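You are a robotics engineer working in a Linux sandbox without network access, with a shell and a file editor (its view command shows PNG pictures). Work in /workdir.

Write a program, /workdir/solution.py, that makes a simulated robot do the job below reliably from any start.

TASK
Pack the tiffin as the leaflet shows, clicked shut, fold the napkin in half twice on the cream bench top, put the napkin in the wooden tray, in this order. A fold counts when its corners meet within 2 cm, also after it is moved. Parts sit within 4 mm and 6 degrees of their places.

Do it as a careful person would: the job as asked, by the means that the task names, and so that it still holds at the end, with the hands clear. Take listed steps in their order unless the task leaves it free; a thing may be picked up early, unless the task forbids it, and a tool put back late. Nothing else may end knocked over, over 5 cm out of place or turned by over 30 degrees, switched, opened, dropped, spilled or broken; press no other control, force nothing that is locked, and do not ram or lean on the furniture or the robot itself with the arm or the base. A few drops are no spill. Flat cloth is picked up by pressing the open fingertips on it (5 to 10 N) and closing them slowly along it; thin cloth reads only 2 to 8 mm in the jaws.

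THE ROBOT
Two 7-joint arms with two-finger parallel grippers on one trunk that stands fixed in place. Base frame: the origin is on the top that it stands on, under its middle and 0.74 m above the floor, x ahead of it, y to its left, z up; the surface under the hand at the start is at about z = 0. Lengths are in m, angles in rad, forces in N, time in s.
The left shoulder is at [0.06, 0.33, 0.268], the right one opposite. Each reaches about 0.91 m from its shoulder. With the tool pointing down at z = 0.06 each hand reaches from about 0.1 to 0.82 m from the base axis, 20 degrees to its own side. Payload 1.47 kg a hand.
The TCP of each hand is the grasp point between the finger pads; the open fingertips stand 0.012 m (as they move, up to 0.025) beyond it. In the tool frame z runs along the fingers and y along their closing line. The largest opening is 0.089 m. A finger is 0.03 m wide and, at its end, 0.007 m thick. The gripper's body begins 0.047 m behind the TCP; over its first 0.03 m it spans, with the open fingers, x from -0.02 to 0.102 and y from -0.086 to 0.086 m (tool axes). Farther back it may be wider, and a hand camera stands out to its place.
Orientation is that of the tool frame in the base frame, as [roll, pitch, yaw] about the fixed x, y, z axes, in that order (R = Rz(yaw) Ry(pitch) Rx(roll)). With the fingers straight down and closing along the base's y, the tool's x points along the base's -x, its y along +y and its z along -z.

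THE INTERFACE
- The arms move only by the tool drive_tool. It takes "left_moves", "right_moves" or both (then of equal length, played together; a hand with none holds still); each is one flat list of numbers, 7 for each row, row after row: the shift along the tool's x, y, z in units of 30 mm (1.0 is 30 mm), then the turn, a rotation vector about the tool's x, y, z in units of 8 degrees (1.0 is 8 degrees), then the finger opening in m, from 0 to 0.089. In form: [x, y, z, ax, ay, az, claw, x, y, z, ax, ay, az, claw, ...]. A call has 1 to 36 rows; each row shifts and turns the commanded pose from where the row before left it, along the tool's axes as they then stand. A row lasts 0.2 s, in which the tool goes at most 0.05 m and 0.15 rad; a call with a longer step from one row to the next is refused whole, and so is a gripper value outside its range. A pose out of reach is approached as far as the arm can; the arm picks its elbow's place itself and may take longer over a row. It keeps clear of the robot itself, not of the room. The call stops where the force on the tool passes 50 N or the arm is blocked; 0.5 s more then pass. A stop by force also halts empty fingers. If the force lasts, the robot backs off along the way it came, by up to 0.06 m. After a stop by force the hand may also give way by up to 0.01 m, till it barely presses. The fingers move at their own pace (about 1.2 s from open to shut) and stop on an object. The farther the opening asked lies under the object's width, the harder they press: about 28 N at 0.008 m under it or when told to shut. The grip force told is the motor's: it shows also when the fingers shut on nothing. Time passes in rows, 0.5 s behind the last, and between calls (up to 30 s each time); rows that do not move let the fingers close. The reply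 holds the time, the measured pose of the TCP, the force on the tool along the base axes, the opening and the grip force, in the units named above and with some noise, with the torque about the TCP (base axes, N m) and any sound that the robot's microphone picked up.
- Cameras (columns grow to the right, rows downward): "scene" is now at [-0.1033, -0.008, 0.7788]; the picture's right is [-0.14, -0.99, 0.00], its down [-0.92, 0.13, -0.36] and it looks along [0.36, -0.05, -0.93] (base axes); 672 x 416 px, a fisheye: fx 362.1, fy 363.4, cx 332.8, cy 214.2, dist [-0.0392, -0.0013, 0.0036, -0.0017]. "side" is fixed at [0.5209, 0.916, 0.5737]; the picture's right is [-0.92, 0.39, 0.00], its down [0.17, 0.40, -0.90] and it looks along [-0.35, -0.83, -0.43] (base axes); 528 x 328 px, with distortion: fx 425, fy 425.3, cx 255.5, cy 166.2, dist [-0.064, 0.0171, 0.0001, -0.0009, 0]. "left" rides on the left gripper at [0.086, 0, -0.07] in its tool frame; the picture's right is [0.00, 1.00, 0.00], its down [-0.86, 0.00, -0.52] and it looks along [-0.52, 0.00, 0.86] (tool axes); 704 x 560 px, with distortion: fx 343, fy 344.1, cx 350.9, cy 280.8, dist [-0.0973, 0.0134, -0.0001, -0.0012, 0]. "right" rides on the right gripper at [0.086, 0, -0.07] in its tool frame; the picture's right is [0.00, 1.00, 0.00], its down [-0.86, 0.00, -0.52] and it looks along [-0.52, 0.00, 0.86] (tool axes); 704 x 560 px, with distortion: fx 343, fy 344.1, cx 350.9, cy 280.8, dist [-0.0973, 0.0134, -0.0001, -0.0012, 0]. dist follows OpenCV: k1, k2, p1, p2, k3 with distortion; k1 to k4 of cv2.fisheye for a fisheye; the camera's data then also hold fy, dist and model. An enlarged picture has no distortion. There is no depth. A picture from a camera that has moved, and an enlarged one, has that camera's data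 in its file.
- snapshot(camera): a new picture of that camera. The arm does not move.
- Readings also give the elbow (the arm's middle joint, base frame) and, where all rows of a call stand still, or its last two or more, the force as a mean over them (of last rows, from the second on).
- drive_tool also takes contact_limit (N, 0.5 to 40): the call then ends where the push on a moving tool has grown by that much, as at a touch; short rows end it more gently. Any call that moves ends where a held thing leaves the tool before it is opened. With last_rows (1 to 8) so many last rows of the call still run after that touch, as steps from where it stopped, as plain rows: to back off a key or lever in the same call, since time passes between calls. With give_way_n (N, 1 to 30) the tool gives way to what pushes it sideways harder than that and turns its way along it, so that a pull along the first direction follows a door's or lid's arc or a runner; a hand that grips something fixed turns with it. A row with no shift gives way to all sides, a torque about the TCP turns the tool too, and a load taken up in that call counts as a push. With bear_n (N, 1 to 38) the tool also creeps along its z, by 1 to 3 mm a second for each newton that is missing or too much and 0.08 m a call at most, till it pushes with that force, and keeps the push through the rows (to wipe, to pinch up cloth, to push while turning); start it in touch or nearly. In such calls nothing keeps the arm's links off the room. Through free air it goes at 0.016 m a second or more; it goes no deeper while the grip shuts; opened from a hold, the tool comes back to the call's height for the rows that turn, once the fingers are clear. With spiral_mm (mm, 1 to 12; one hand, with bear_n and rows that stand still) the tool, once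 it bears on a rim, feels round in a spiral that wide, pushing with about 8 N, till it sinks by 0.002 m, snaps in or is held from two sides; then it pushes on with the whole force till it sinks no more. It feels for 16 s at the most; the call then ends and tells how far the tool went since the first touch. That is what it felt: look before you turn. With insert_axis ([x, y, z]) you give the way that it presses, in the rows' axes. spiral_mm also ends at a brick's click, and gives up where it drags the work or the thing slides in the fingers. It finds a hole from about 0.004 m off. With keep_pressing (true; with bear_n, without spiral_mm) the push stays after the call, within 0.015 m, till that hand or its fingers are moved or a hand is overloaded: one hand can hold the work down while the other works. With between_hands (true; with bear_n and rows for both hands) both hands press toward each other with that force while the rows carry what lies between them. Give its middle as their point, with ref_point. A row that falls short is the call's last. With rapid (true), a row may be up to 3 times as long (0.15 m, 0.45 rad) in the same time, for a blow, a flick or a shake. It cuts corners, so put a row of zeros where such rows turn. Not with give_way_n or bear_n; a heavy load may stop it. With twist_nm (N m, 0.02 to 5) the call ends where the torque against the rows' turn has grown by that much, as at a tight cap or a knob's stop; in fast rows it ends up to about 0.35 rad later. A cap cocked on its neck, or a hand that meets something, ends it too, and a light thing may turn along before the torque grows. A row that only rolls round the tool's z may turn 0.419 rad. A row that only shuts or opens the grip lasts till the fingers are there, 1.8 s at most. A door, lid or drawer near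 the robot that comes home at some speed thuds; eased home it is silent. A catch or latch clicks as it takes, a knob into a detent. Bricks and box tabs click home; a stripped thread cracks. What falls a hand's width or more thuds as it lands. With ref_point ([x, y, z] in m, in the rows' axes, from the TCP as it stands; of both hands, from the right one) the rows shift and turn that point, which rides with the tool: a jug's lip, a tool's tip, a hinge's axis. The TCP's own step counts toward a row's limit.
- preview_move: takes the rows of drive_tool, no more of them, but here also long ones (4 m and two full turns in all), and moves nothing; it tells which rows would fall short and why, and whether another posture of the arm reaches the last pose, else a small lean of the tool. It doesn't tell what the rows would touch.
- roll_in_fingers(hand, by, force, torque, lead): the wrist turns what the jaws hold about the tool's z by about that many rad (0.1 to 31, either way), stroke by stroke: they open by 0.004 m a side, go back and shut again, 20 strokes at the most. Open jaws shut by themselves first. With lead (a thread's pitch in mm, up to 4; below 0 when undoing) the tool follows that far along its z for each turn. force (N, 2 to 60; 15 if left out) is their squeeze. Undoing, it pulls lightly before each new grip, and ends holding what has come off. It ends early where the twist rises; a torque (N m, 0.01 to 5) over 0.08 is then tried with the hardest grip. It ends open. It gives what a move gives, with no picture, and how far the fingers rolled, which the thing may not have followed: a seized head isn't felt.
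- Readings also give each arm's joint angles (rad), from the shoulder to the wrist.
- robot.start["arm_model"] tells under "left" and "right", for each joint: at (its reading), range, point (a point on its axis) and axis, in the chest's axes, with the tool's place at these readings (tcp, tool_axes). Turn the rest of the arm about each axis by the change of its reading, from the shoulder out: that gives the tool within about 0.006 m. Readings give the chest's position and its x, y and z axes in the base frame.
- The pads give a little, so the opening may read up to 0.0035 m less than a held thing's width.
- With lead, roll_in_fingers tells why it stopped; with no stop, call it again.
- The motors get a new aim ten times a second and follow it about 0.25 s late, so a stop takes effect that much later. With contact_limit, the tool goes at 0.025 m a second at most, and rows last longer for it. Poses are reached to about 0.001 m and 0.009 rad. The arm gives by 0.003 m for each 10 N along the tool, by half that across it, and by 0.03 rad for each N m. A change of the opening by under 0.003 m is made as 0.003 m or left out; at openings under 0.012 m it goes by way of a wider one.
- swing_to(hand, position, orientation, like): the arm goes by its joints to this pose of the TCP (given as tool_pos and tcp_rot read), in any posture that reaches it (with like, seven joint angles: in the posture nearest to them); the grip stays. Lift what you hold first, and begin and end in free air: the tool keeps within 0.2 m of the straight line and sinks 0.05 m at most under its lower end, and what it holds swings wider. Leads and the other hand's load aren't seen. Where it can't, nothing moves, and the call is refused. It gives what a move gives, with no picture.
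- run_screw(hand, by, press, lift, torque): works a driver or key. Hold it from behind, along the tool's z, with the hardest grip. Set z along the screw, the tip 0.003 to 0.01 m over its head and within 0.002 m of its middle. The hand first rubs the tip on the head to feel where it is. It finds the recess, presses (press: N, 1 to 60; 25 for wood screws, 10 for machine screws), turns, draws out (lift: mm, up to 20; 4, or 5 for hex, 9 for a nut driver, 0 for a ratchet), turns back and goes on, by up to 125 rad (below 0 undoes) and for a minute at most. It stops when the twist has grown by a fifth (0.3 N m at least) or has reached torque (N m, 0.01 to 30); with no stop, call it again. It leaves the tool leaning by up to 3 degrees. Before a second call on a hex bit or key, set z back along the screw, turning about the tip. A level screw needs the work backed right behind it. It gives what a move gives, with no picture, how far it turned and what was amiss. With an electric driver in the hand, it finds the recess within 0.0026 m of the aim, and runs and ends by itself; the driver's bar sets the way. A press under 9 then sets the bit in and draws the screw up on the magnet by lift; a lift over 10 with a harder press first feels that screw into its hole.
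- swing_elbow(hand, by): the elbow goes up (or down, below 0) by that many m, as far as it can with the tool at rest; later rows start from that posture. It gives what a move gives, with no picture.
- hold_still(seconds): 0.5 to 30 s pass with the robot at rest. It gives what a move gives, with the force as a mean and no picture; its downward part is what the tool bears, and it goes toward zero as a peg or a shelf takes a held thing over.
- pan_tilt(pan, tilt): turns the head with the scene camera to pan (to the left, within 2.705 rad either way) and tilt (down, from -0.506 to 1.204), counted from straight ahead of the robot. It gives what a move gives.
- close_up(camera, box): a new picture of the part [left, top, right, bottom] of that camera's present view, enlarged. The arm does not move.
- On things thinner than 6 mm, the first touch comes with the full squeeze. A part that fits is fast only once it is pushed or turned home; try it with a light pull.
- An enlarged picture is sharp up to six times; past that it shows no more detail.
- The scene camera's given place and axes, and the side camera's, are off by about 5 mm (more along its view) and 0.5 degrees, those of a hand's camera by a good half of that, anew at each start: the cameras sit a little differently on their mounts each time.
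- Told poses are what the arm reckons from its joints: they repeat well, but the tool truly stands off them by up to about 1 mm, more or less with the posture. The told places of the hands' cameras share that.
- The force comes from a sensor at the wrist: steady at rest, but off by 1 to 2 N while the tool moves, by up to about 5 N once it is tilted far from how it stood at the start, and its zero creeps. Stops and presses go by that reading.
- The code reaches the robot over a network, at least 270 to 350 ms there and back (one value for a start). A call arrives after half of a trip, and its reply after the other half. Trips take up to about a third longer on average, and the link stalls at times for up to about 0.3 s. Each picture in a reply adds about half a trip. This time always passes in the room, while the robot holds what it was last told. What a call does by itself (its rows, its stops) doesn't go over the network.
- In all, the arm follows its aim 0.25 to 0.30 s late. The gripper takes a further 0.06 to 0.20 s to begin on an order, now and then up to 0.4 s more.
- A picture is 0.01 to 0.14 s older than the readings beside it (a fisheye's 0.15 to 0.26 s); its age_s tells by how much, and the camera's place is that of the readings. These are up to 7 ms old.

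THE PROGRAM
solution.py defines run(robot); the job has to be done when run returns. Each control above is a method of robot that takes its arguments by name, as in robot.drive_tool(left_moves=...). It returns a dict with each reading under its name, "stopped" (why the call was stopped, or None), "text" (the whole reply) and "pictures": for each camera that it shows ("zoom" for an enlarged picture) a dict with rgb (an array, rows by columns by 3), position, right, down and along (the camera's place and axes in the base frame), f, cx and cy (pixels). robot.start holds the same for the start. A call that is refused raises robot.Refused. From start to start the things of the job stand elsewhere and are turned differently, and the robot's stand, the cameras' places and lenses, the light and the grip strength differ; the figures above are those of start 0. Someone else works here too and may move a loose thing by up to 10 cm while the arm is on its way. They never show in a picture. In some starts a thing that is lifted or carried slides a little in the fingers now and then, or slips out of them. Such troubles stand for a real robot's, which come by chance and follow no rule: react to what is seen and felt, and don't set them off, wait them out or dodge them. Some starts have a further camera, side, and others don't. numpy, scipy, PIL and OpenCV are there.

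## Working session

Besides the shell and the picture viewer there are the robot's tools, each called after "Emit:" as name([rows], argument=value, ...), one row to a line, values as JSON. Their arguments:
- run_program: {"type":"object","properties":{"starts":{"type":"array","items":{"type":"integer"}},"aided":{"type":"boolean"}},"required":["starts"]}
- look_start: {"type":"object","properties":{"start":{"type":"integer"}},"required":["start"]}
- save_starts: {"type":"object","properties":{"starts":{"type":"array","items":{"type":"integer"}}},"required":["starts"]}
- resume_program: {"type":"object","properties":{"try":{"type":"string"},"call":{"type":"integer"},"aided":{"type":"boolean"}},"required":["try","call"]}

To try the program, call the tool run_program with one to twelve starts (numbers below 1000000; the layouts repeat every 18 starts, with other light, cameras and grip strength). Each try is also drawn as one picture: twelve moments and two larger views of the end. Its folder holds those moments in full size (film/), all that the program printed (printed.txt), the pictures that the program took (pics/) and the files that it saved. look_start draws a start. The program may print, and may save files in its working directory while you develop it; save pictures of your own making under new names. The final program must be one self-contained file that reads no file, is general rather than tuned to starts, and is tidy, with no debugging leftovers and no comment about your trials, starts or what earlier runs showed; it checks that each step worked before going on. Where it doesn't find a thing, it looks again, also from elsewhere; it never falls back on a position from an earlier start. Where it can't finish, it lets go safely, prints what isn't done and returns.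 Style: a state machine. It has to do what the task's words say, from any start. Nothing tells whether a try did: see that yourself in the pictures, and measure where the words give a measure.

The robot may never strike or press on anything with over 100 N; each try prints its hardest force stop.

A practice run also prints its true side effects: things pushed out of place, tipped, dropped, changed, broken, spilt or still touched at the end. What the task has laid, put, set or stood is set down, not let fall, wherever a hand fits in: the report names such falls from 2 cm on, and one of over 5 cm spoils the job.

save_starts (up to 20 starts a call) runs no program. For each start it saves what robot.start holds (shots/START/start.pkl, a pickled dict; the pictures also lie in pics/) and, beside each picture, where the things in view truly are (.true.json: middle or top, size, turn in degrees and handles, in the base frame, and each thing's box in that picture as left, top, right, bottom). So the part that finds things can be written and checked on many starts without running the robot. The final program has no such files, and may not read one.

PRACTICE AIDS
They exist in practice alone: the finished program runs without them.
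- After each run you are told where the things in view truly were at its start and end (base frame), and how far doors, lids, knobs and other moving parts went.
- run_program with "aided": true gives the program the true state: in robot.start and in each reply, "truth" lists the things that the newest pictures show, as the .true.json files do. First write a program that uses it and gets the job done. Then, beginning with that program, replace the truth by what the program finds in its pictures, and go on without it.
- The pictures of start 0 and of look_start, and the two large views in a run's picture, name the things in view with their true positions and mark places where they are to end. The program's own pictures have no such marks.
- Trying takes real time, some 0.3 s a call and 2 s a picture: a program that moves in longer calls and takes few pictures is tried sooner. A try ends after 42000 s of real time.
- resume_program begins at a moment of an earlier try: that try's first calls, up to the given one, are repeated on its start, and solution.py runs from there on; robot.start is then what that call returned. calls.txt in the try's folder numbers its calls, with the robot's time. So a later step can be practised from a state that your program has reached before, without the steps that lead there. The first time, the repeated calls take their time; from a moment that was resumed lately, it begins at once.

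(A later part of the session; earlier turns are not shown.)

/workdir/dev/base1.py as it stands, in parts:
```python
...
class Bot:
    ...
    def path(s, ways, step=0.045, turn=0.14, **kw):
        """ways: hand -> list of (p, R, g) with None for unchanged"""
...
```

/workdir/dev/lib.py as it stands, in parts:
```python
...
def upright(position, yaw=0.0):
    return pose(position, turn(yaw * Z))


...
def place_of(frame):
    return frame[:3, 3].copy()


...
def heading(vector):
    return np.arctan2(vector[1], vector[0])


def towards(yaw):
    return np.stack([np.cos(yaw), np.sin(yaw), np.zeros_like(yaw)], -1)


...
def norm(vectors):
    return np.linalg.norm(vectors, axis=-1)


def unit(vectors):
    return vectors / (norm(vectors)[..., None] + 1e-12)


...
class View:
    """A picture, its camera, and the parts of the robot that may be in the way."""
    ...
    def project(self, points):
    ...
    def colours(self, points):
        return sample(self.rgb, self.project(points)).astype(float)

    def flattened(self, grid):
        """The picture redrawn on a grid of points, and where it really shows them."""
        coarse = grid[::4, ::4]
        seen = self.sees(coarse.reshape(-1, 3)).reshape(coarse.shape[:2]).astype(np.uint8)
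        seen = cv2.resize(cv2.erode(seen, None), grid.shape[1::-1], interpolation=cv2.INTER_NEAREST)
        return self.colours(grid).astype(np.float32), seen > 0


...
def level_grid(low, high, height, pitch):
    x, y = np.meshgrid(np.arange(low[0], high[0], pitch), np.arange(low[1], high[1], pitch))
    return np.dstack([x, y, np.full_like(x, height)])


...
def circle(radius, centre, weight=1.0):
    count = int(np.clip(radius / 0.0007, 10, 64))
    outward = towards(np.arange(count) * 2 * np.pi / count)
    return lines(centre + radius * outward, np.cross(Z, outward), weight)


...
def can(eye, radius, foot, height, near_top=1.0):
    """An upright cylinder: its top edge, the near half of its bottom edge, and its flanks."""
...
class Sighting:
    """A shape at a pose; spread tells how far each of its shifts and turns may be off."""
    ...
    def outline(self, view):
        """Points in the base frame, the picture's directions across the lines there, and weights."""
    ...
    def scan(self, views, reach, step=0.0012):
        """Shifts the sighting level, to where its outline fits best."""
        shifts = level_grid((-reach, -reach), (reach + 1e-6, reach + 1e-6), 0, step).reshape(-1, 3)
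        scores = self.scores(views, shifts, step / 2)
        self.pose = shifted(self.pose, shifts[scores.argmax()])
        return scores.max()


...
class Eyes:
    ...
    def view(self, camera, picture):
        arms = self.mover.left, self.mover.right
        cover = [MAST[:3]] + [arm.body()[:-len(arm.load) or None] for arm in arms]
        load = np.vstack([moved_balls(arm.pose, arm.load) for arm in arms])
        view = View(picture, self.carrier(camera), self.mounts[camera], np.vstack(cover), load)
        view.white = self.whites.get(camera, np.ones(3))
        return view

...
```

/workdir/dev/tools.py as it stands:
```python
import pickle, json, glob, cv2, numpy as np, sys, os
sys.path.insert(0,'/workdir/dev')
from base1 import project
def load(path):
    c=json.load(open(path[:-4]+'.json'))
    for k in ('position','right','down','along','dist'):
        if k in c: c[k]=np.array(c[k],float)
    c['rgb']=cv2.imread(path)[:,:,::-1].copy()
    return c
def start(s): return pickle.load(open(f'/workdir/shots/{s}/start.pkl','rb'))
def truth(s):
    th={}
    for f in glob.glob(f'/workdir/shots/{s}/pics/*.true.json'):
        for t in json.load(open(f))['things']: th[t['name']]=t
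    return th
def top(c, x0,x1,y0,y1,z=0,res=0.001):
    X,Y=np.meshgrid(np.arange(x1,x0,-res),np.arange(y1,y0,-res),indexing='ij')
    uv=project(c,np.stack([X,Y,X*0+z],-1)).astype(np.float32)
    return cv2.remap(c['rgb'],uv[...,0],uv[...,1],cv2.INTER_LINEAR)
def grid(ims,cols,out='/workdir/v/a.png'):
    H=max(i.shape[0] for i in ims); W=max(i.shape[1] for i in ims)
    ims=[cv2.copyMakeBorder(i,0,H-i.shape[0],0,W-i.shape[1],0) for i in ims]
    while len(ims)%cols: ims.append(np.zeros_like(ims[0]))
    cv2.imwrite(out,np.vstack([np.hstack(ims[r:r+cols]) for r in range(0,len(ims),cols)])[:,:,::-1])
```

View /workdir/v/a.png

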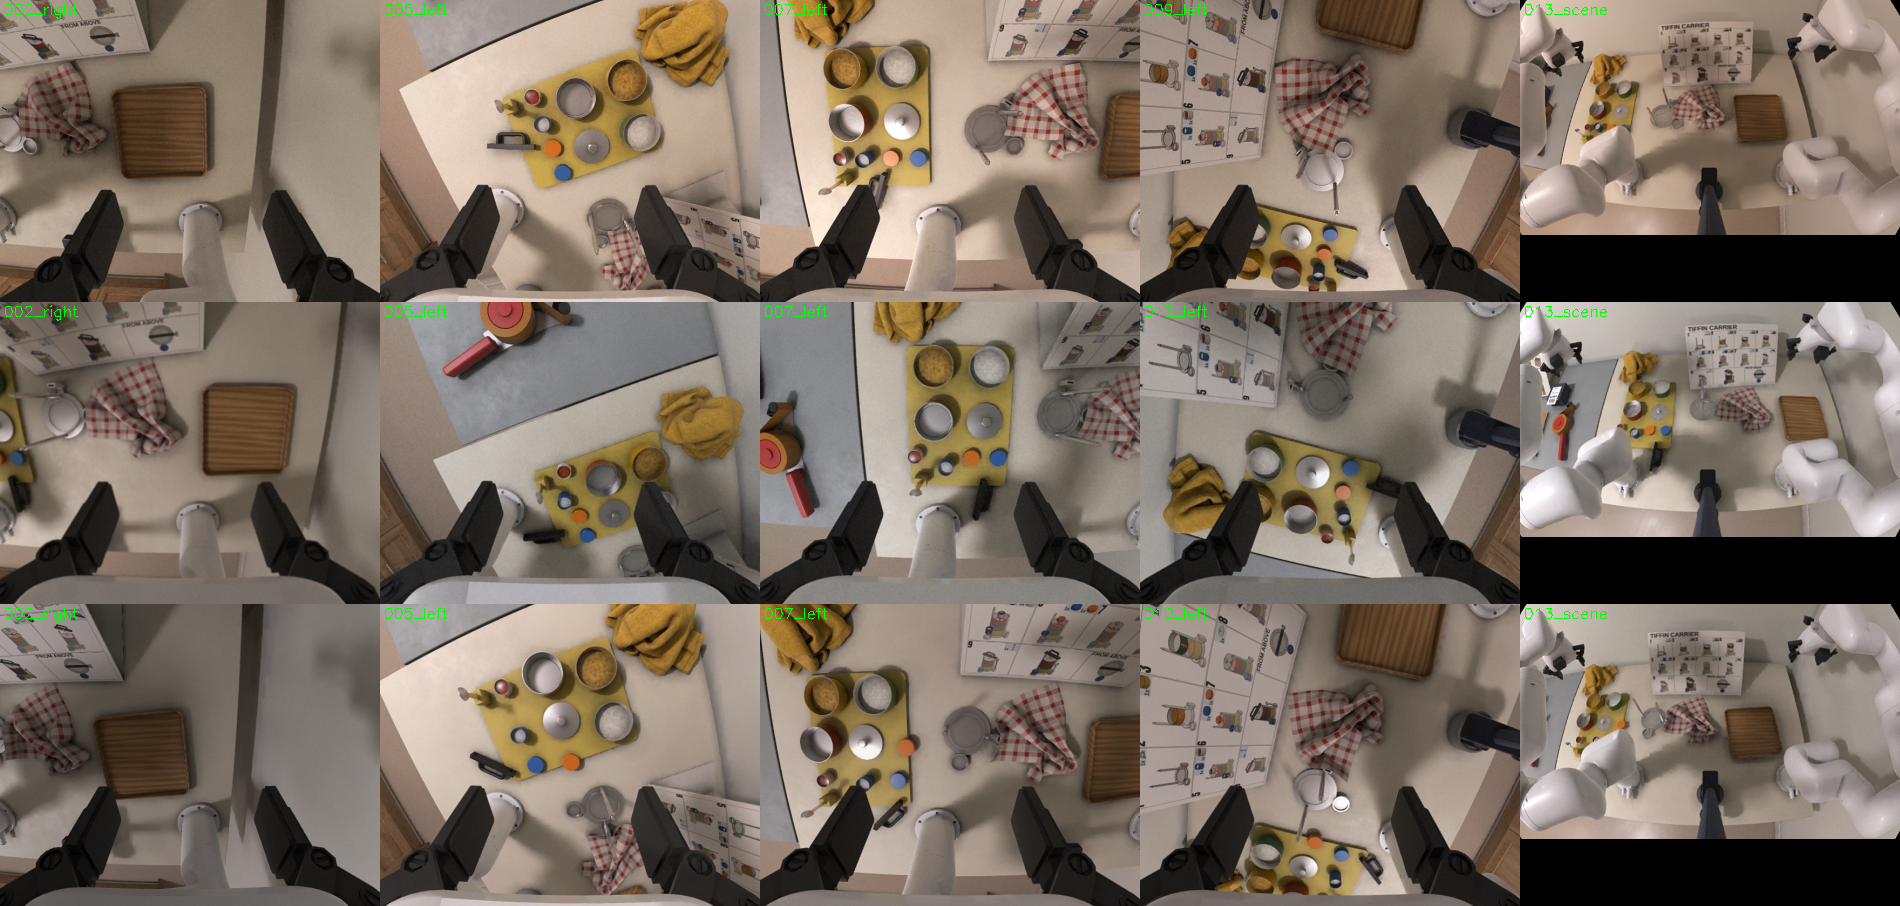

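```bash
cd /workdir && cat > dev/sv.py <<'EOF'
import sys,time; sys.path.insert(0,'/workdir/dev')
from tools import grid,glob,pickle,start,truth as truth0
from lib import *
np.set_printoptions(precision=4,suppress=True,linewidth=170)
def survey(path):
    data,t=pickle.load(open(path,'rb'))
    vs=[]
    for n,p,c,cov in data:
        v=View(p,c,np.zeros(6),cov,np.zeros((0,4))); v.name=n; vs.append(v)
    return vs,t
def show(view,sights,scale=1,crop=None):
    im=cv2.resize(view.rgb,None,fx=scale,fy=scale,interpolation=cv2.INTER_CUBIC)
    for s in sights:
        P=s.outline(view)[0]
        for u,v in view.project(P): cv2.circle(im,(int(((u+.5)*scale-.5)*16),int(((v+.5)*scale-.5)*16)),9,(0,255,0),-1,cv2.LINE_AA,4)
    return im
SETS=sorted(glob.glob('/workdir/runs/*/survey.pkl'))
EOF
cat > dev/t2.py <<'EOF'
from sv import *
import colorsys
def white(views):
    px=[]
    for v in views:
        im,seen=v.flattened(level_grid((0.1,-0.4),(0.45,0.65),0,0.01)); px.append(im[seen])
    px=np.vstack(px); px=px[px.min(1)>0.65*px.max(1)]; px=px[px.sum(1)>np.median(px.sum(1))]
    w=np.median(px,0); return w
rows={}
for f in SETS:
    vs,t=survey(f); L=vs[1:4]; w=white(L); print(f[14:26],w,white(vs[:1]),white(vs[4:5]),[round(v.grain,3) for v in vs])
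    for n,r,h,fill in (('yellow tin',.0435,.04,.022),('green tin',.0435,.04,.026),('red tin',.0435,.04,.004),('steel cover',.043,.007,.009),('salt pot',.018,.036,.024),('pickle pot',.018,.025,.017),('salt lid',.021,.013,.013),('pickle lid',.021,.013,.013)):
        for v in L:
            c=np.array([*t[n]['centre'][:2],0.009]); s=Sighting(lambda e:can(e,r,np.zeros(3),h),upright(c)); 
            if len(s.outline(v)[0])<20: continue
            sc=s.scan([v],0.006); c=place_of(s.pose)
            d=unit((v.eye-c)*[1,1,0]); lean=norm((v.eye-c)[:2])/(v.eye-c)[2]
            wall=c+r*towards(heading(d)+np.linspace(-.7,.7,7))+0.55*h*Z
            ins=c+fill*Z+np.vstack([k*r*towards(np.arange(8)*np.pi/4) for k in (0.3,0.55)])-d*0.5*(h-fill)*lean
            o=[]
            for P in (wall,ins):
                k=np.median(v.colours(P),0)/w; H,S,V=colorsys.rgb_to_hsv(*k); o+=[(H*360+60)%360-60,S*100,V*100]
            rows.setdefault(n,[]).append([sc*100,lean*100]+o)
for n,r in rows.items():
    r=np.array(r); print(n,len(r)); print('  all',np.percentile(r,[0,10,50,90,100],axis=0).T.round().astype(int)[[0,5,6,7]].tolist()); r=r[r[:,1]>20]; print('  wall',np.percentile(r,[0,10,50,90,100],axis=0).T.round().astype(int)[2:5].tolist())
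for nm,key in (('board','yellow chopping board'),('tray','napkin tray')):
  for f in SETS:
    vs,t=survey(f); v=vs[2] if nm=='board' else vs[0]; w=white([v]); c=np.array(t[key].get('centre',t[key].get('top'))); c[2]=0.007
    k=v.colours(c+np.array([[-0.11,-0.02,0],[0.06,0,0],[-0.05,0,0]] if nm=='board' else [[0,0,0],[0.03,0.02,0],[-0.05,0,0]]))/w; print(nm,[np.round(np.array(colorsys.rgb_to_hsv(*x))*[360,100,100]).astype(int).tolist() for x in k])
EOF
python3 dev/t2.py
```

```text
016_start1/s [180. 166. 159.] [199. 178. 165.] [140. 124. 112.] [np.float32(0.025), np.float32(0.022), np.float32(0.023), np.float32(0.025), np.float32(0.038), np.float32(0.036), np.float32(0.022), np.float32(0.021)]
016_start12/ [166. 158. 152.] [165. 150. 136.] [145. 142. 134.] [np.float32(0.034), np.float32(0.038), np.float32(0.04), np.float32(0.042), np.float32(0.029), np.float32(0.023), np.float32(0.038), np.float32(0.036)]
016_start17/ [164. 149. 137.] [112. 103.  95.] [141. 127. 117.] [np.float32(0.026), np.float32(0.027), np.float32(0.035), np.float32(0.033), np.float32(0.03), np.float32(0.026), np.float32(0.021), np.float32(0.024)]
016_start2/s [196. 177. 159.] [137. 121. 105.] [160. 135. 117.] [np.float32(0.04), np.float32(0.035), np.float32(0.038), np.float32(0.041), np.float32(0.025), np.float32(0.019), np.float32(0.031), np.float32(0.03)]
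016_start24/ [175. 152. 144.] [156. 139. 128.] [125. 114. 108.] [np.float32(0.031), np.float32(0.02), np.float32(0.021), np.float32(0.022), np.float32(0.027), np.float32(0.018), np.float32(0.016), np.float32(0.017)]
016_start5/s [205. 191. 177.] [152. 132. 118.] [137. 123. 114.] [np.float32(0.017), np.float32(0.031), np.float32(0.036), np.float32(0.034), np.float32(0.033), np.float32(0.029), np.float32(0.025), np.float32(0.026)]
yellow tin 18
  all [[59, 68, 84, 88, 90], [35, 37, 39, 41, 297], [2, 18, 59, 63, 64], [21, 27, 81, 87, 92]]
  wall [[42, 42, 43, 44, 45], [61, 65, 83, 88, 89], [38, 42, 49, 88, 100]]
green tin 17
  all [[53, 62, 84, 88, 90], [-2, 37, 212, 244, 269], [1, 1, 3, 5, 8], [20, 26, 98, 102, 110]]
  wall [[59, 62, 73, 99, 243], [1, 16, 41, 49, 52], [25, 27, 42, 63, 74]]
red tin 18
  all [[46, 74, 86, 94, 95], [-33, 146, 229, 250, 256], [2, 2, 5, 10, 10], [55, 60, 81, 114, 127]]
  wall [[6, 14, 21, 25, 33], [55, 69, 79, 84, 85], [34, 37, 38, 69, 76]]
steel cover 18
  all [[79, 88, 93, 96, 98], [-48, 33, 225, 241, 266], [0, 1, 4, 8, 12], [53, 57, 71, 103, 138]]
  wall [[18, 26, 40, 49, 53], [1, 6, 26, 42, 47], [36, 45, 65, 75, 79]]
salt pot 18
  all [[66, 75, 87, 90, 90], [215, 222, 225, 230, 233], [8, 8, 10, 13, 15], [52, 92, 103, 112, 115]]
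  wall [[155, 206, 214, 218, 221], [10, 26, 35, 53, 54], [27, 28, 35, 44, 50]]
pickle pot 18
  all [[13, 48, 71, 82, 85], [-11, 0, 8, 15, 219], [7, 30, 53, 75, 76], [65, 67, 75, 87, 101]]
  wall [[16, 29, 39, 146, 223], [4, 5, 26, 30, 32], [40, 40, 53, 91, 107]]
salt lid 18
  all [[67, 85, 91, 95, 96], [216, 217, 218, 222, 222], [42, 46, 65, 70, 71], [68, 73, 94, 118, 119]]
  wall [[134, 211, 216, 220, 225], [6, 23, 44, 55, 65], [24, 30, 37, 47, 54]]
pickle lid 18
  all [[63, 67, 80, 89, 91], [18, 20, 25, 28, 29], [33, 39, 71, 83, 84], [85, 102, 110, 117, 124]]
  wall [[25, 27, 30, 39, 41], [43, 53, 81, 93, 95], [36, 39, 56, 68, 88]]
board [[28, 78, 110], [48, 51, 90], [49, 49, 95]]
board [[46, 49, 88], [51, 53, 92], [49, 49, 100]]
board [[53, 20, 69], [49, 44, 99], [49, 34, 112]]
board [[16, 27, 121], [48, 46, 86], [47, 41, 97]]
board [[34, 66, 92], [50, 52, 90], [52, 50, 101]]
board [[19, 29, 123], [49, 46, 88], [48, 39, 97]]
tray [[31, 51, 62], [30, 51, 62], [29, 51, 62]]
tray [[33, 50, 59], [30, 48, 62], [29, 50, 56]]
tray [[32, 47, 60], [34, 47, 60], [30, 44, 60]]
tray [[33, 51, 60], [36, 52, 51], [30, 47, 56]]
tray [[31, 52, 60], [32, 47, 70], [30, 50, 45]]
tray [[32, 53, 50], [32, 50, 53], [31, 52, 47]]
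```

```bash
cd /workdir && cat src/10_base.py src/20_see.py
```

```text
"""Packs the tiffin, folds the napkin twice and puts it in the tray.

Every thing is found in the robot's own pictures by fitting a model of its
outline. Arm moves are planned against a model of the robot and of what was
seen. The job is a state machine; each state checks its result before the
next one starts. Lengths are in m, angles in rad, poses are 4 x 4 matrices.
"""
from dataclasses import dataclass
from itertools import product

import cv2
import numpy as np
from scipy.spatial.transform import Rotation

DEG = np.pi / 180
X, Y, Z = np.eye(3)


class Setback(Exception):
    """A step did not work out and may be tried again."""


class Slipped(Setback):
    """The held thing is no longer in the fingers."""


# ---------------------------------------------------------------- geometry

def turn(vector):
    """The rotation matrix of a rotation vector."""
    return cv2.Rodrigues(np.asarray(vector, float))[0]


def turn_vector(matrix):
    return Rotation.from_matrix(matrix[:3, :3]).as_rotvec()


def pose(position=(0, 0, 0), rotation=None):
    result = np.eye(4)
    result[:len(position), 3] = position
    if rotation is not None:
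        result[:3, :3] = rotation[:3, :3]
    return result


def upright(position, yaw=0.0):
    return pose(position, turn(yaw * Z))


def inverse(frame):
    return pose(-frame[:3, :3].T @ frame[:3, 3], frame[:3, :3].T)


def apply(frame, points):
    return np.asarray(points, float) @ frame[:3, :3].T + frame[:3, 3]


def shifted(frame, shift):
    return pose(shift) @ frame


def place_of(frame):
    return frame[:3, 3].copy()


def yaw_of(frame):
    return np.arctan2(frame[1, 0], frame[0, 0])


def tilt_of(frame):
    return np.arccos(np.clip(frame[2, 2], -1, 1))


def heading(vector):
    return np.arctan2(vector[1], vector[0])


def towards(yaw):
    return np.stack([np.cos(yaw), np.sin(yaw), np.zeros_like(yaw)], -1)


def wrap(angle):
    return (angle + np.pi) % (2 * np.pi) - np.pi


def norm(vectors):
    return np.linalg.norm(vectors, axis=-1)


def unit(vectors):
    return vectors / (norm(vectors)[..., None] + 1e-12)


def blend(first, last, share):
    spin = turn_vector(first[:3, :3].T @ last[:3, :3])
    return pose(first[:3, 3] + share * (last[:3, 3] - first[:3, 3]), first[:3, :3] @ turn(share * spin))


def pointing(yaw, pitch=0.0):
    """Tool axes: fingers down, camera on the yaw side; with pitch the fingers lean to that side."""
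    return turn(yaw * Z) @ np.diag([1.0, -1.0, -1.0]) @ turn(pitch * Y)


def finger_length(width):
    """How far the fingertips stand beyond the TCP at this opening."""
    return 0.0255 - 2.6 * (width - 0.018) ** 2


def tips_at(point, axes, width):
    """The tool pose that has the middle of its fingertips at this point."""
    return pose(np.asarray(point, float) - finger_length(width) * axes[:, 2], axes)


# ------------------------------------------------------------------ seeing

class View:
    """A picture, its camera, and the parts of the robot that may be in the way."""

    def __init__(self, picture, carrier, mount, cover, load):
        self.picture, self.rgb = picture, np.asarray(picture['rgb'], np.uint8)
        axes = np.array([picture[key] for key in ('right', 'down', 'along')]).T
        self.carrier, self.told = carrier, inverse(carrier) @ pose(picture['position'], axes)
        self.remount(mount)
        self.cover, self.load = cover[norm(cover[:, :3] - self.eye) > cover[:, 3] + 0.012], load
        self.tones = cv2.GaussianBlur(np.log(self.rgb.astype(np.float32) + 20), (0, 0), 0.9)
        self.grain = 0.003 + 3 * np.median(norm(self.tones[1:, :] - self.tones[:-1, :]))
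        self.edges = edge_field(self.tones, self.grain)

    def remount(self, mount):
        """Shifts and turns the camera on its carrier."""
        self.camera = self.carrier @ pose(self.told[:3, 3] + mount[:3], turn(mount[3:]) @ self.told[:3, :3])
        self.eye = place_of(self.camera)

    def project(self, points):
        lens, local = self.picture, (points - self.eye) @ self.camera[:3, :3]
        x, y, depth = local[..., 0], local[..., 1], np.maximum(local[..., 2], 1e-3)
        if lens.get('model') == 'fisheye':
            away = np.hypot(x, y) + 1e-12
            angle = np.arctan2(away, depth)
            gain = angle * np.polyval([*lens['dist'][::-1], 1], angle ** 2) / away
            x, y = x * gain, y * gain
        else:
            k1, k2, p1, p2, k3 = lens.get('dist', np.zeros(5))
            x, y = np.clip(x / depth, -9, 9), np.clip(y / depth, -9, 9)
            square = x * x + y * y
            gain = np.polyval([k3, k2, k1, 1], np.minimum(square, 3))
            x, y = (x * gain + 2 * p1 * x * y + p2 * (square + 2 * x * x),
                    y * gain + 2 * p2 * x * y + p1 * (square + 2 * y * y))
        return np.stack([lens['cx'] + lens['f'] * x, lens['cy'] + lens.get('fy', lens['f']) * y], -1)

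    def scale(self, point):
        """Pixels for a metre at this point."""
        return self.picture['f'] / max((point - self.eye) @ self.camera[:3, 2], 0.03)

    def inside(self, pixels):
        return ((pixels > 3) & (pixels < np.array(self.rgb.shape[1::-1]) - 4)).all(-1)

    def sees(self, points, held=False):
        balls = self.cover if held else np.vstack([self.cover, self.load])
        rays, centres = points - self.eye, balls[:, :3] - self.eye
        lengths = norm(rays)[:, None]
        along = rays @ centres.T / lengths
        nearest = np.clip(along, 0, lengths)
        apart = norm(centres) ** 2 - 2 * nearest * along + nearest ** 2
        return (apart > (balls[:, 3] + 0.002) ** 2).all(1) & self.inside(self.project(points))

    def colours(self, points):
        return sample(self.rgb, self.project(points)).astype(float)

    def flattened(self, grid):
        """The picture redrawn on a grid of points, and where it really shows them."""
        coarse = grid[::4, ::4]
        seen = self.sees(coarse.reshape(-1, 3)).reshape(coarse.shape[:2]).astype(np.uint8)
        seen = cv2.resize(cv2.erode(seen, None), grid.shape[1::-1], interpolation=cv2.INTER_NEAREST)
        return self.colours(grid).astype(np.float32), seen > 0


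def sample(image, pixels):
    flat = np.asarray(pixels, np.float32).reshape(-1, 2)
    padded = np.resize(flat, (len(flat) // 1024 + 1, 1024, 2))
    values = cv2.remap(image, padded, None, cv2.INTER_LINEAR, borderMode=cv2.BORDER_REPLICATE)
    return values.reshape(-1, *image.shape[2:])[:len(flat)].reshape(*pixels.shape[:-1], *image.shape[2:])


def edge_field(tones, grain):
    """Cosine and sine of twice each pixel's edge direction, fading where the edge is within the grain."""
    dx, dy = (cv2.Sobel(tones, cv2.CV_32F, *order) / 8 for order in ((1, 0), (0, 1)))
    xx, yy, xy = (dx * dx).sum(2), (dy * dy).sum(2), (dx * dy).sum(2)
    return np.dstack([xx - yy, 2 * xy]) / (xx + yy + np.float32(grain) ** 2)[..., None]


def level_grid(low, high, height, pitch):
    x, y = np.meshgrid(np.arange(low[0], high[0], pitch), np.arange(low[1], high[1], pitch))
    return np.dstack([x, y, np.full_like(x, height)])


def peaks(scores, count, apart):
    """Row and column of the highest local maxima."""
    scores = scores.astype(np.float32)
    rows, columns = np.nonzero(scores == cv2.dilate(scores, np.ones((2 * apart + 1,) * 2, np.uint8)))
    return [(rows[i], columns[i]) for i in np.argsort(-scores[rows, columns])[:count]]


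def find_circles(view, low, high, height, radii, count):
    """Likely middles of level, concentric circles."""
    pitch = 0.00125
    grid = level_grid(low, high, height, pitch)
    image, seen = view.flattened(grid)
    field = edge_field(cv2.GaussianBlur(np.log(image + 20), (0, 0), 1.0), view.grain) * seen[..., None]
    reach = int(max(radii) / pitch) + 3
    y, x = np.mgrid[-reach:reach + 1, -reach:reach + 1] * pitch
    band = sum(np.exp(-0.5 * ((np.hypot(x, y) - radius) / pitch) ** 2) for radius in radii)
    twice = 2 * np.arctan2(y, x)
    scores = sum(cv2.filter2D(field[..., i], -1, band * wave(twice) / band.sum(), borderType=cv2.BORDER_CONSTANT)
                 for i, wave in enumerate((np.cos, np.sin)))
    return [grid[peak] for peak in peaks(scores, count, 6)]


def find_pattern(values, grid, pattern, reach, yaws, count=1):
    """Poses on the grid at which the values look most like pattern(x, y), with their scores."""
    pitch = grid[0, 1, 0] - grid[0, 0, 0]
    y, x = np.mgrid[-int(reach / pitch):int(reach / pitch) + 1, -int(reach / pitch):int(reach / pitch) + 1] * pitch
    scores = []
    for yaw in yaws:
        kernel = pattern(x * np.cos(yaw) + y * np.sin(yaw), y * np.cos(yaw) - x * np.sin(yaw)).astype(np.float32)
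        kernel /= np.where(kernel > 0, kernel[kernel > 0].sum(), 1e-9 - kernel[kernel < 0].sum())
        scores.append(cv2.filter2D(values.astype(np.float32), -1, kernel, borderType=cv2.BORDER_CONSTANT))
    best, which = np.max(scores, 0), np.argmax(scores, 0)
    return [(best[peak], upright(grid[peak], yaws[which[peak]])) for peak in peaks(best, count, 5)]


# Outlines are rows of a point, the line's direction there and a weight. A shape
# is a function that gives the outline as seen from an eye, in the thing's own frame.

def lines(points, directions, weights=1.0):
    points = np.asarray(points, float)
    return np.c_[points, unit(np.broadcast_to(directions, points.shape)), np.broadcast_to(weights, len(points))]


def circle(radius, centre, weight=1.0):
    count = int(np.clip(radius / 0.0007, 10, 64))
    outward = towards(np.arange(count) * 2 * np.pi / count)
    return lines(centre + radius * outward, np.cross(Z, outward), weight)


def polygon(corners, count, weight=1.0):
    corners, shares = np.array(corners, float), (np.arange(count)[:, None] + 0.5) / count
    return np.vstack([lines(a + shares * (b - a), b - a, weight) for a, b in zip(corners, np.roll(corners, -1, 0))])


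def rectangle(centre, half_x, half_y, count, weight=1.0):
    return polygon(centre + np.array([[1, 1, 0], [-1, 1, 0], [-1, -1, 0], [1, -1, 0]]) * [half_x, half_y, 0],
                   count, weight)


def rod(eye, path, radius):
    along = unit(np.gradient(path, axis=0))
    aside = unit(np.cross(along, eye - path))
    return np.vstack([lines(path + side * radius * aside, along) for side in (1, -1)])


def block(eye, centre, half):
    """The outer contour of a box."""
    faces, found = eye - centre, []
    for a, one, two in product(range(3), (1, -1), (1, -1)):
        b, c = (a + 1) % 3, (a + 2) % 3
        count = max(3, int(half[a] / 0.003))
        points = np.zeros((count, 3))
        points[:, a], points[:, b], points[:, c] = (np.arange(count) + 0.5) / count * 2 - 1, one, two
        if (one * faces[b] > half[b]) != (two * faces[c] > half[c]):
            found.append(lines(centre + points * half, np.eye(3)[a]))
    return np.vstack(found)


def can(eye, radius, foot, height, near_top=1.0):
    """An upright cylinder: its top edge, the near half of its bottom edge, and its flanks."""
    top, bottom = circle(radius, foot + height * Z), circle(radius, foot, 0.6)
    near = ((top[:, :2] - foot[:2]) * (eye[:2] - top[:, :2])).sum(1) > 0
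    top[near, 6] = near_top
    away = norm(eye[:2] - foot[:2])
    spread = np.arccos(min(1.0, radius / (away + 1e-9)))
    heights = np.arange(0.004, height - 0.002, 0.005)[:, None] * Z
    flanks = [lines(foot + radius * towards(heading(eye - foot) + side * spread) + heights, Z,
                    np.clip(away / radius - 1.3, 0, 1)) for side in (1, -1)]
    return np.vstack([top, bottom[near], *flanks])


def unscreened(eye, outline, radius, foot, height):
    """The outline without what an upright cylinder hides."""
    start, ray = outline[:, :3] - foot, eye - outline[:, :3]
    limit = (height - start[:, 2]) / np.where(ray[:, 2] > 1e-6, ray[:, 2], 1e-6)
    share = np.clip(-(start[:, :2] * ray[:, :2]).sum(1) / (norm(ray[:, :2]) ** 2 + 1e-12), 0, np.maximum(limit, 0))
    return outline[(limit < 0) | (norm(start[:, :2] + share[:, None] * ray[:, :2]) > radius)]


@dataclass
class Sighting:
    """A shape at a pose; spread tells how far each of its shifts and turns may be off."""
    shape: object
    pose: np.ndarray
    spread: tuple = (0.005, 0.005, 0.0005, 0.002, 0.002, 0.05)
    held: bool = False

    def outline(self, view):
        """Points in the base frame, the picture's directions across the lines there, and weights."""
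        own = self.shape(apply(inverse(self.pose), view.eye))
        points, along = apply(self.pose, own[:, :3]), own[:, 3:6] @ self.pose[:3, :3].T
        keep = view.sees(points, self.held) & (own[:, 6] > 0)
        points, along = points[keep], along[keep]
        across = unit(view.project(points + 1e-4 * along) - view.project(points))[:, ::-1] * [1, -1]
        return points, across, own[keep, 6], own[:, 6].sum()

    def scores(self, views, shifts, slack=0.0):
        """How well the outline lies on edges of the pictures, up to 1, for each shift."""
        total, count = np.zeros(len(shifts)), 1e-9
        for view in views:
            points, across, weights, whole = self.outline(view)
            if len(points):
                blur = slack * view.scale(points.mean(0))
                edges = cv2.GaussianBlur(view.edges, (0, 0), blur) if blur > 0.5 else view.edges
                twice = np.c_[across[:, 0] ** 2 - across[:, 1] ** 2, 2 * across[:, 0] * across[:, 1]]
                total += (sample(edges, view.project(points + shifts[:, None])) * twice).sum(2) @ weights
                count += weights.sum()
        return total / max(count, 0.3 * whole)

    def score(self, views):
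        return self.scores(views, np.zeros((1, 3)))[0]

    def scan(self, views, reach, step=0.0012):
        """Shifts the sighting level, to where its outline fits best."""
        shifts = level_grid((-reach, -reach), (reach + 1e-6, reach + 1e-6), 0, step).reshape(-1, 3)
        scores = self.scores(views, shifts, step / 2)
        self.pose = shifted(self.pose, shifts[scores.argmax()])
        return scores.max()


def edges_near(view, pixels, across, reach):
    """For each pixel, how far across its line the likeliest edge lies, and how distinct that is."""
    step = max(0.5, reach / 10)
    offsets = np.arange(-reach - 2 * step, reach + 2.01 * step, step)
    profile = np.mean([sample(view.tones, (pixels + aside * across[:, ::-1] * [1, -1])[:, None]
                              + offsets[:, None] * across[:, None]) for aside in (-2, 0, 2)], axis=0)
    slope = norm(profile[:, 2:] - profile[:, :-2]) / (2 * step)
    before, at, after = slope[:, :-2], slope[:, 1:-1], slope[:, 2:]
    merit = np.minimum(at, 6 * view.grain) * np.exp(-(offsets[2:-2] / reach) ** 2) * (at >= before) * (at > after)
    best = np.arange(len(pixels)), merit.argmax(1)
    fine = 0.5 * (before[best] - after[best]) / (before[best] - 2 * at[best] + after[best] - 1e-9)
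    return (offsets[2:-2][best[1]] + step * np.clip(fine, -1, 1),
            np.clip(at[best] / view.grain - 0.4, 0, 1) * (merit[best] > 0))


def fit(views, sightings, reach=0.003, mount=None):
    """Moves the sightings onto the edges of the pictures. Given a mount, that is fitted too and returned."""
    spreads = np.concatenate([sighting.spread for sighting in sightings] + [[0.003] * 3 + [0.005] * 3])
    moved = np.zeros(len(spreads))
    for share in (1, 1, 0.6, 0.6, 0.35, 0.35, 0.2, 0.2, 0.2):
        normal, right = np.diag(spreads ** -2.0), -moved / spreads ** 2
        for view, (i, sighting) in product(views, enumerate(sightings)):
            points, across, weights, _ = sighting.outline(view)
            if len(points) < 4:
                continue
            pixels, scale = view.project(points), view.scale(points.mean(0))
            window = max(2.0, share * reach * scale)
            misses, clarity = edges_near(view, pixels, across, window)
            weights = weights * clarity / (1 + (2.5 * misses / window) ** 2) / (0.5 + 0.0005 * scale) ** 2
            pull = np.array([((view.project(points + 1e-5 * axis) - pixels) * across).sum(1) / 1e-5
                             for axis in (X, Y, Z)]).T
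            jacobian = np.zeros((len(points), len(spreads)))
            jacobian[:, 6 * i:6 * i + 6] = np.c_[pull, np.cross(points - sighting.pose[:3, 3], pull)]
            if mount is not None:
                axes = view.carrier[:3, :3]
                jacobian[:, -6:] = -np.c_[pull @ axes, np.cross(points - view.eye, pull) @ axes]
            normal += jacobian.T * weights @ jacobian
            right += jacobian.T @ (weights * misses)
        step = np.linalg.solve(normal, right)
        moved += step
        for sighting, change in zip(sightings, step.reshape(-1, 6)):
            sighting.pose = pose(sighting.pose[:3, 3] + change[:3], turn(change[3:]) @ sighting.pose[:3, :3])
        if mount is not None:
            mount = mount + step[-6:]
            for view in views:
                view.remount(mount)
    return mount


LEAFLET_HALF, LEAFLET_TOP, LEAFLET_LEAN = 0.21, 0.266, 36 * DEG
```

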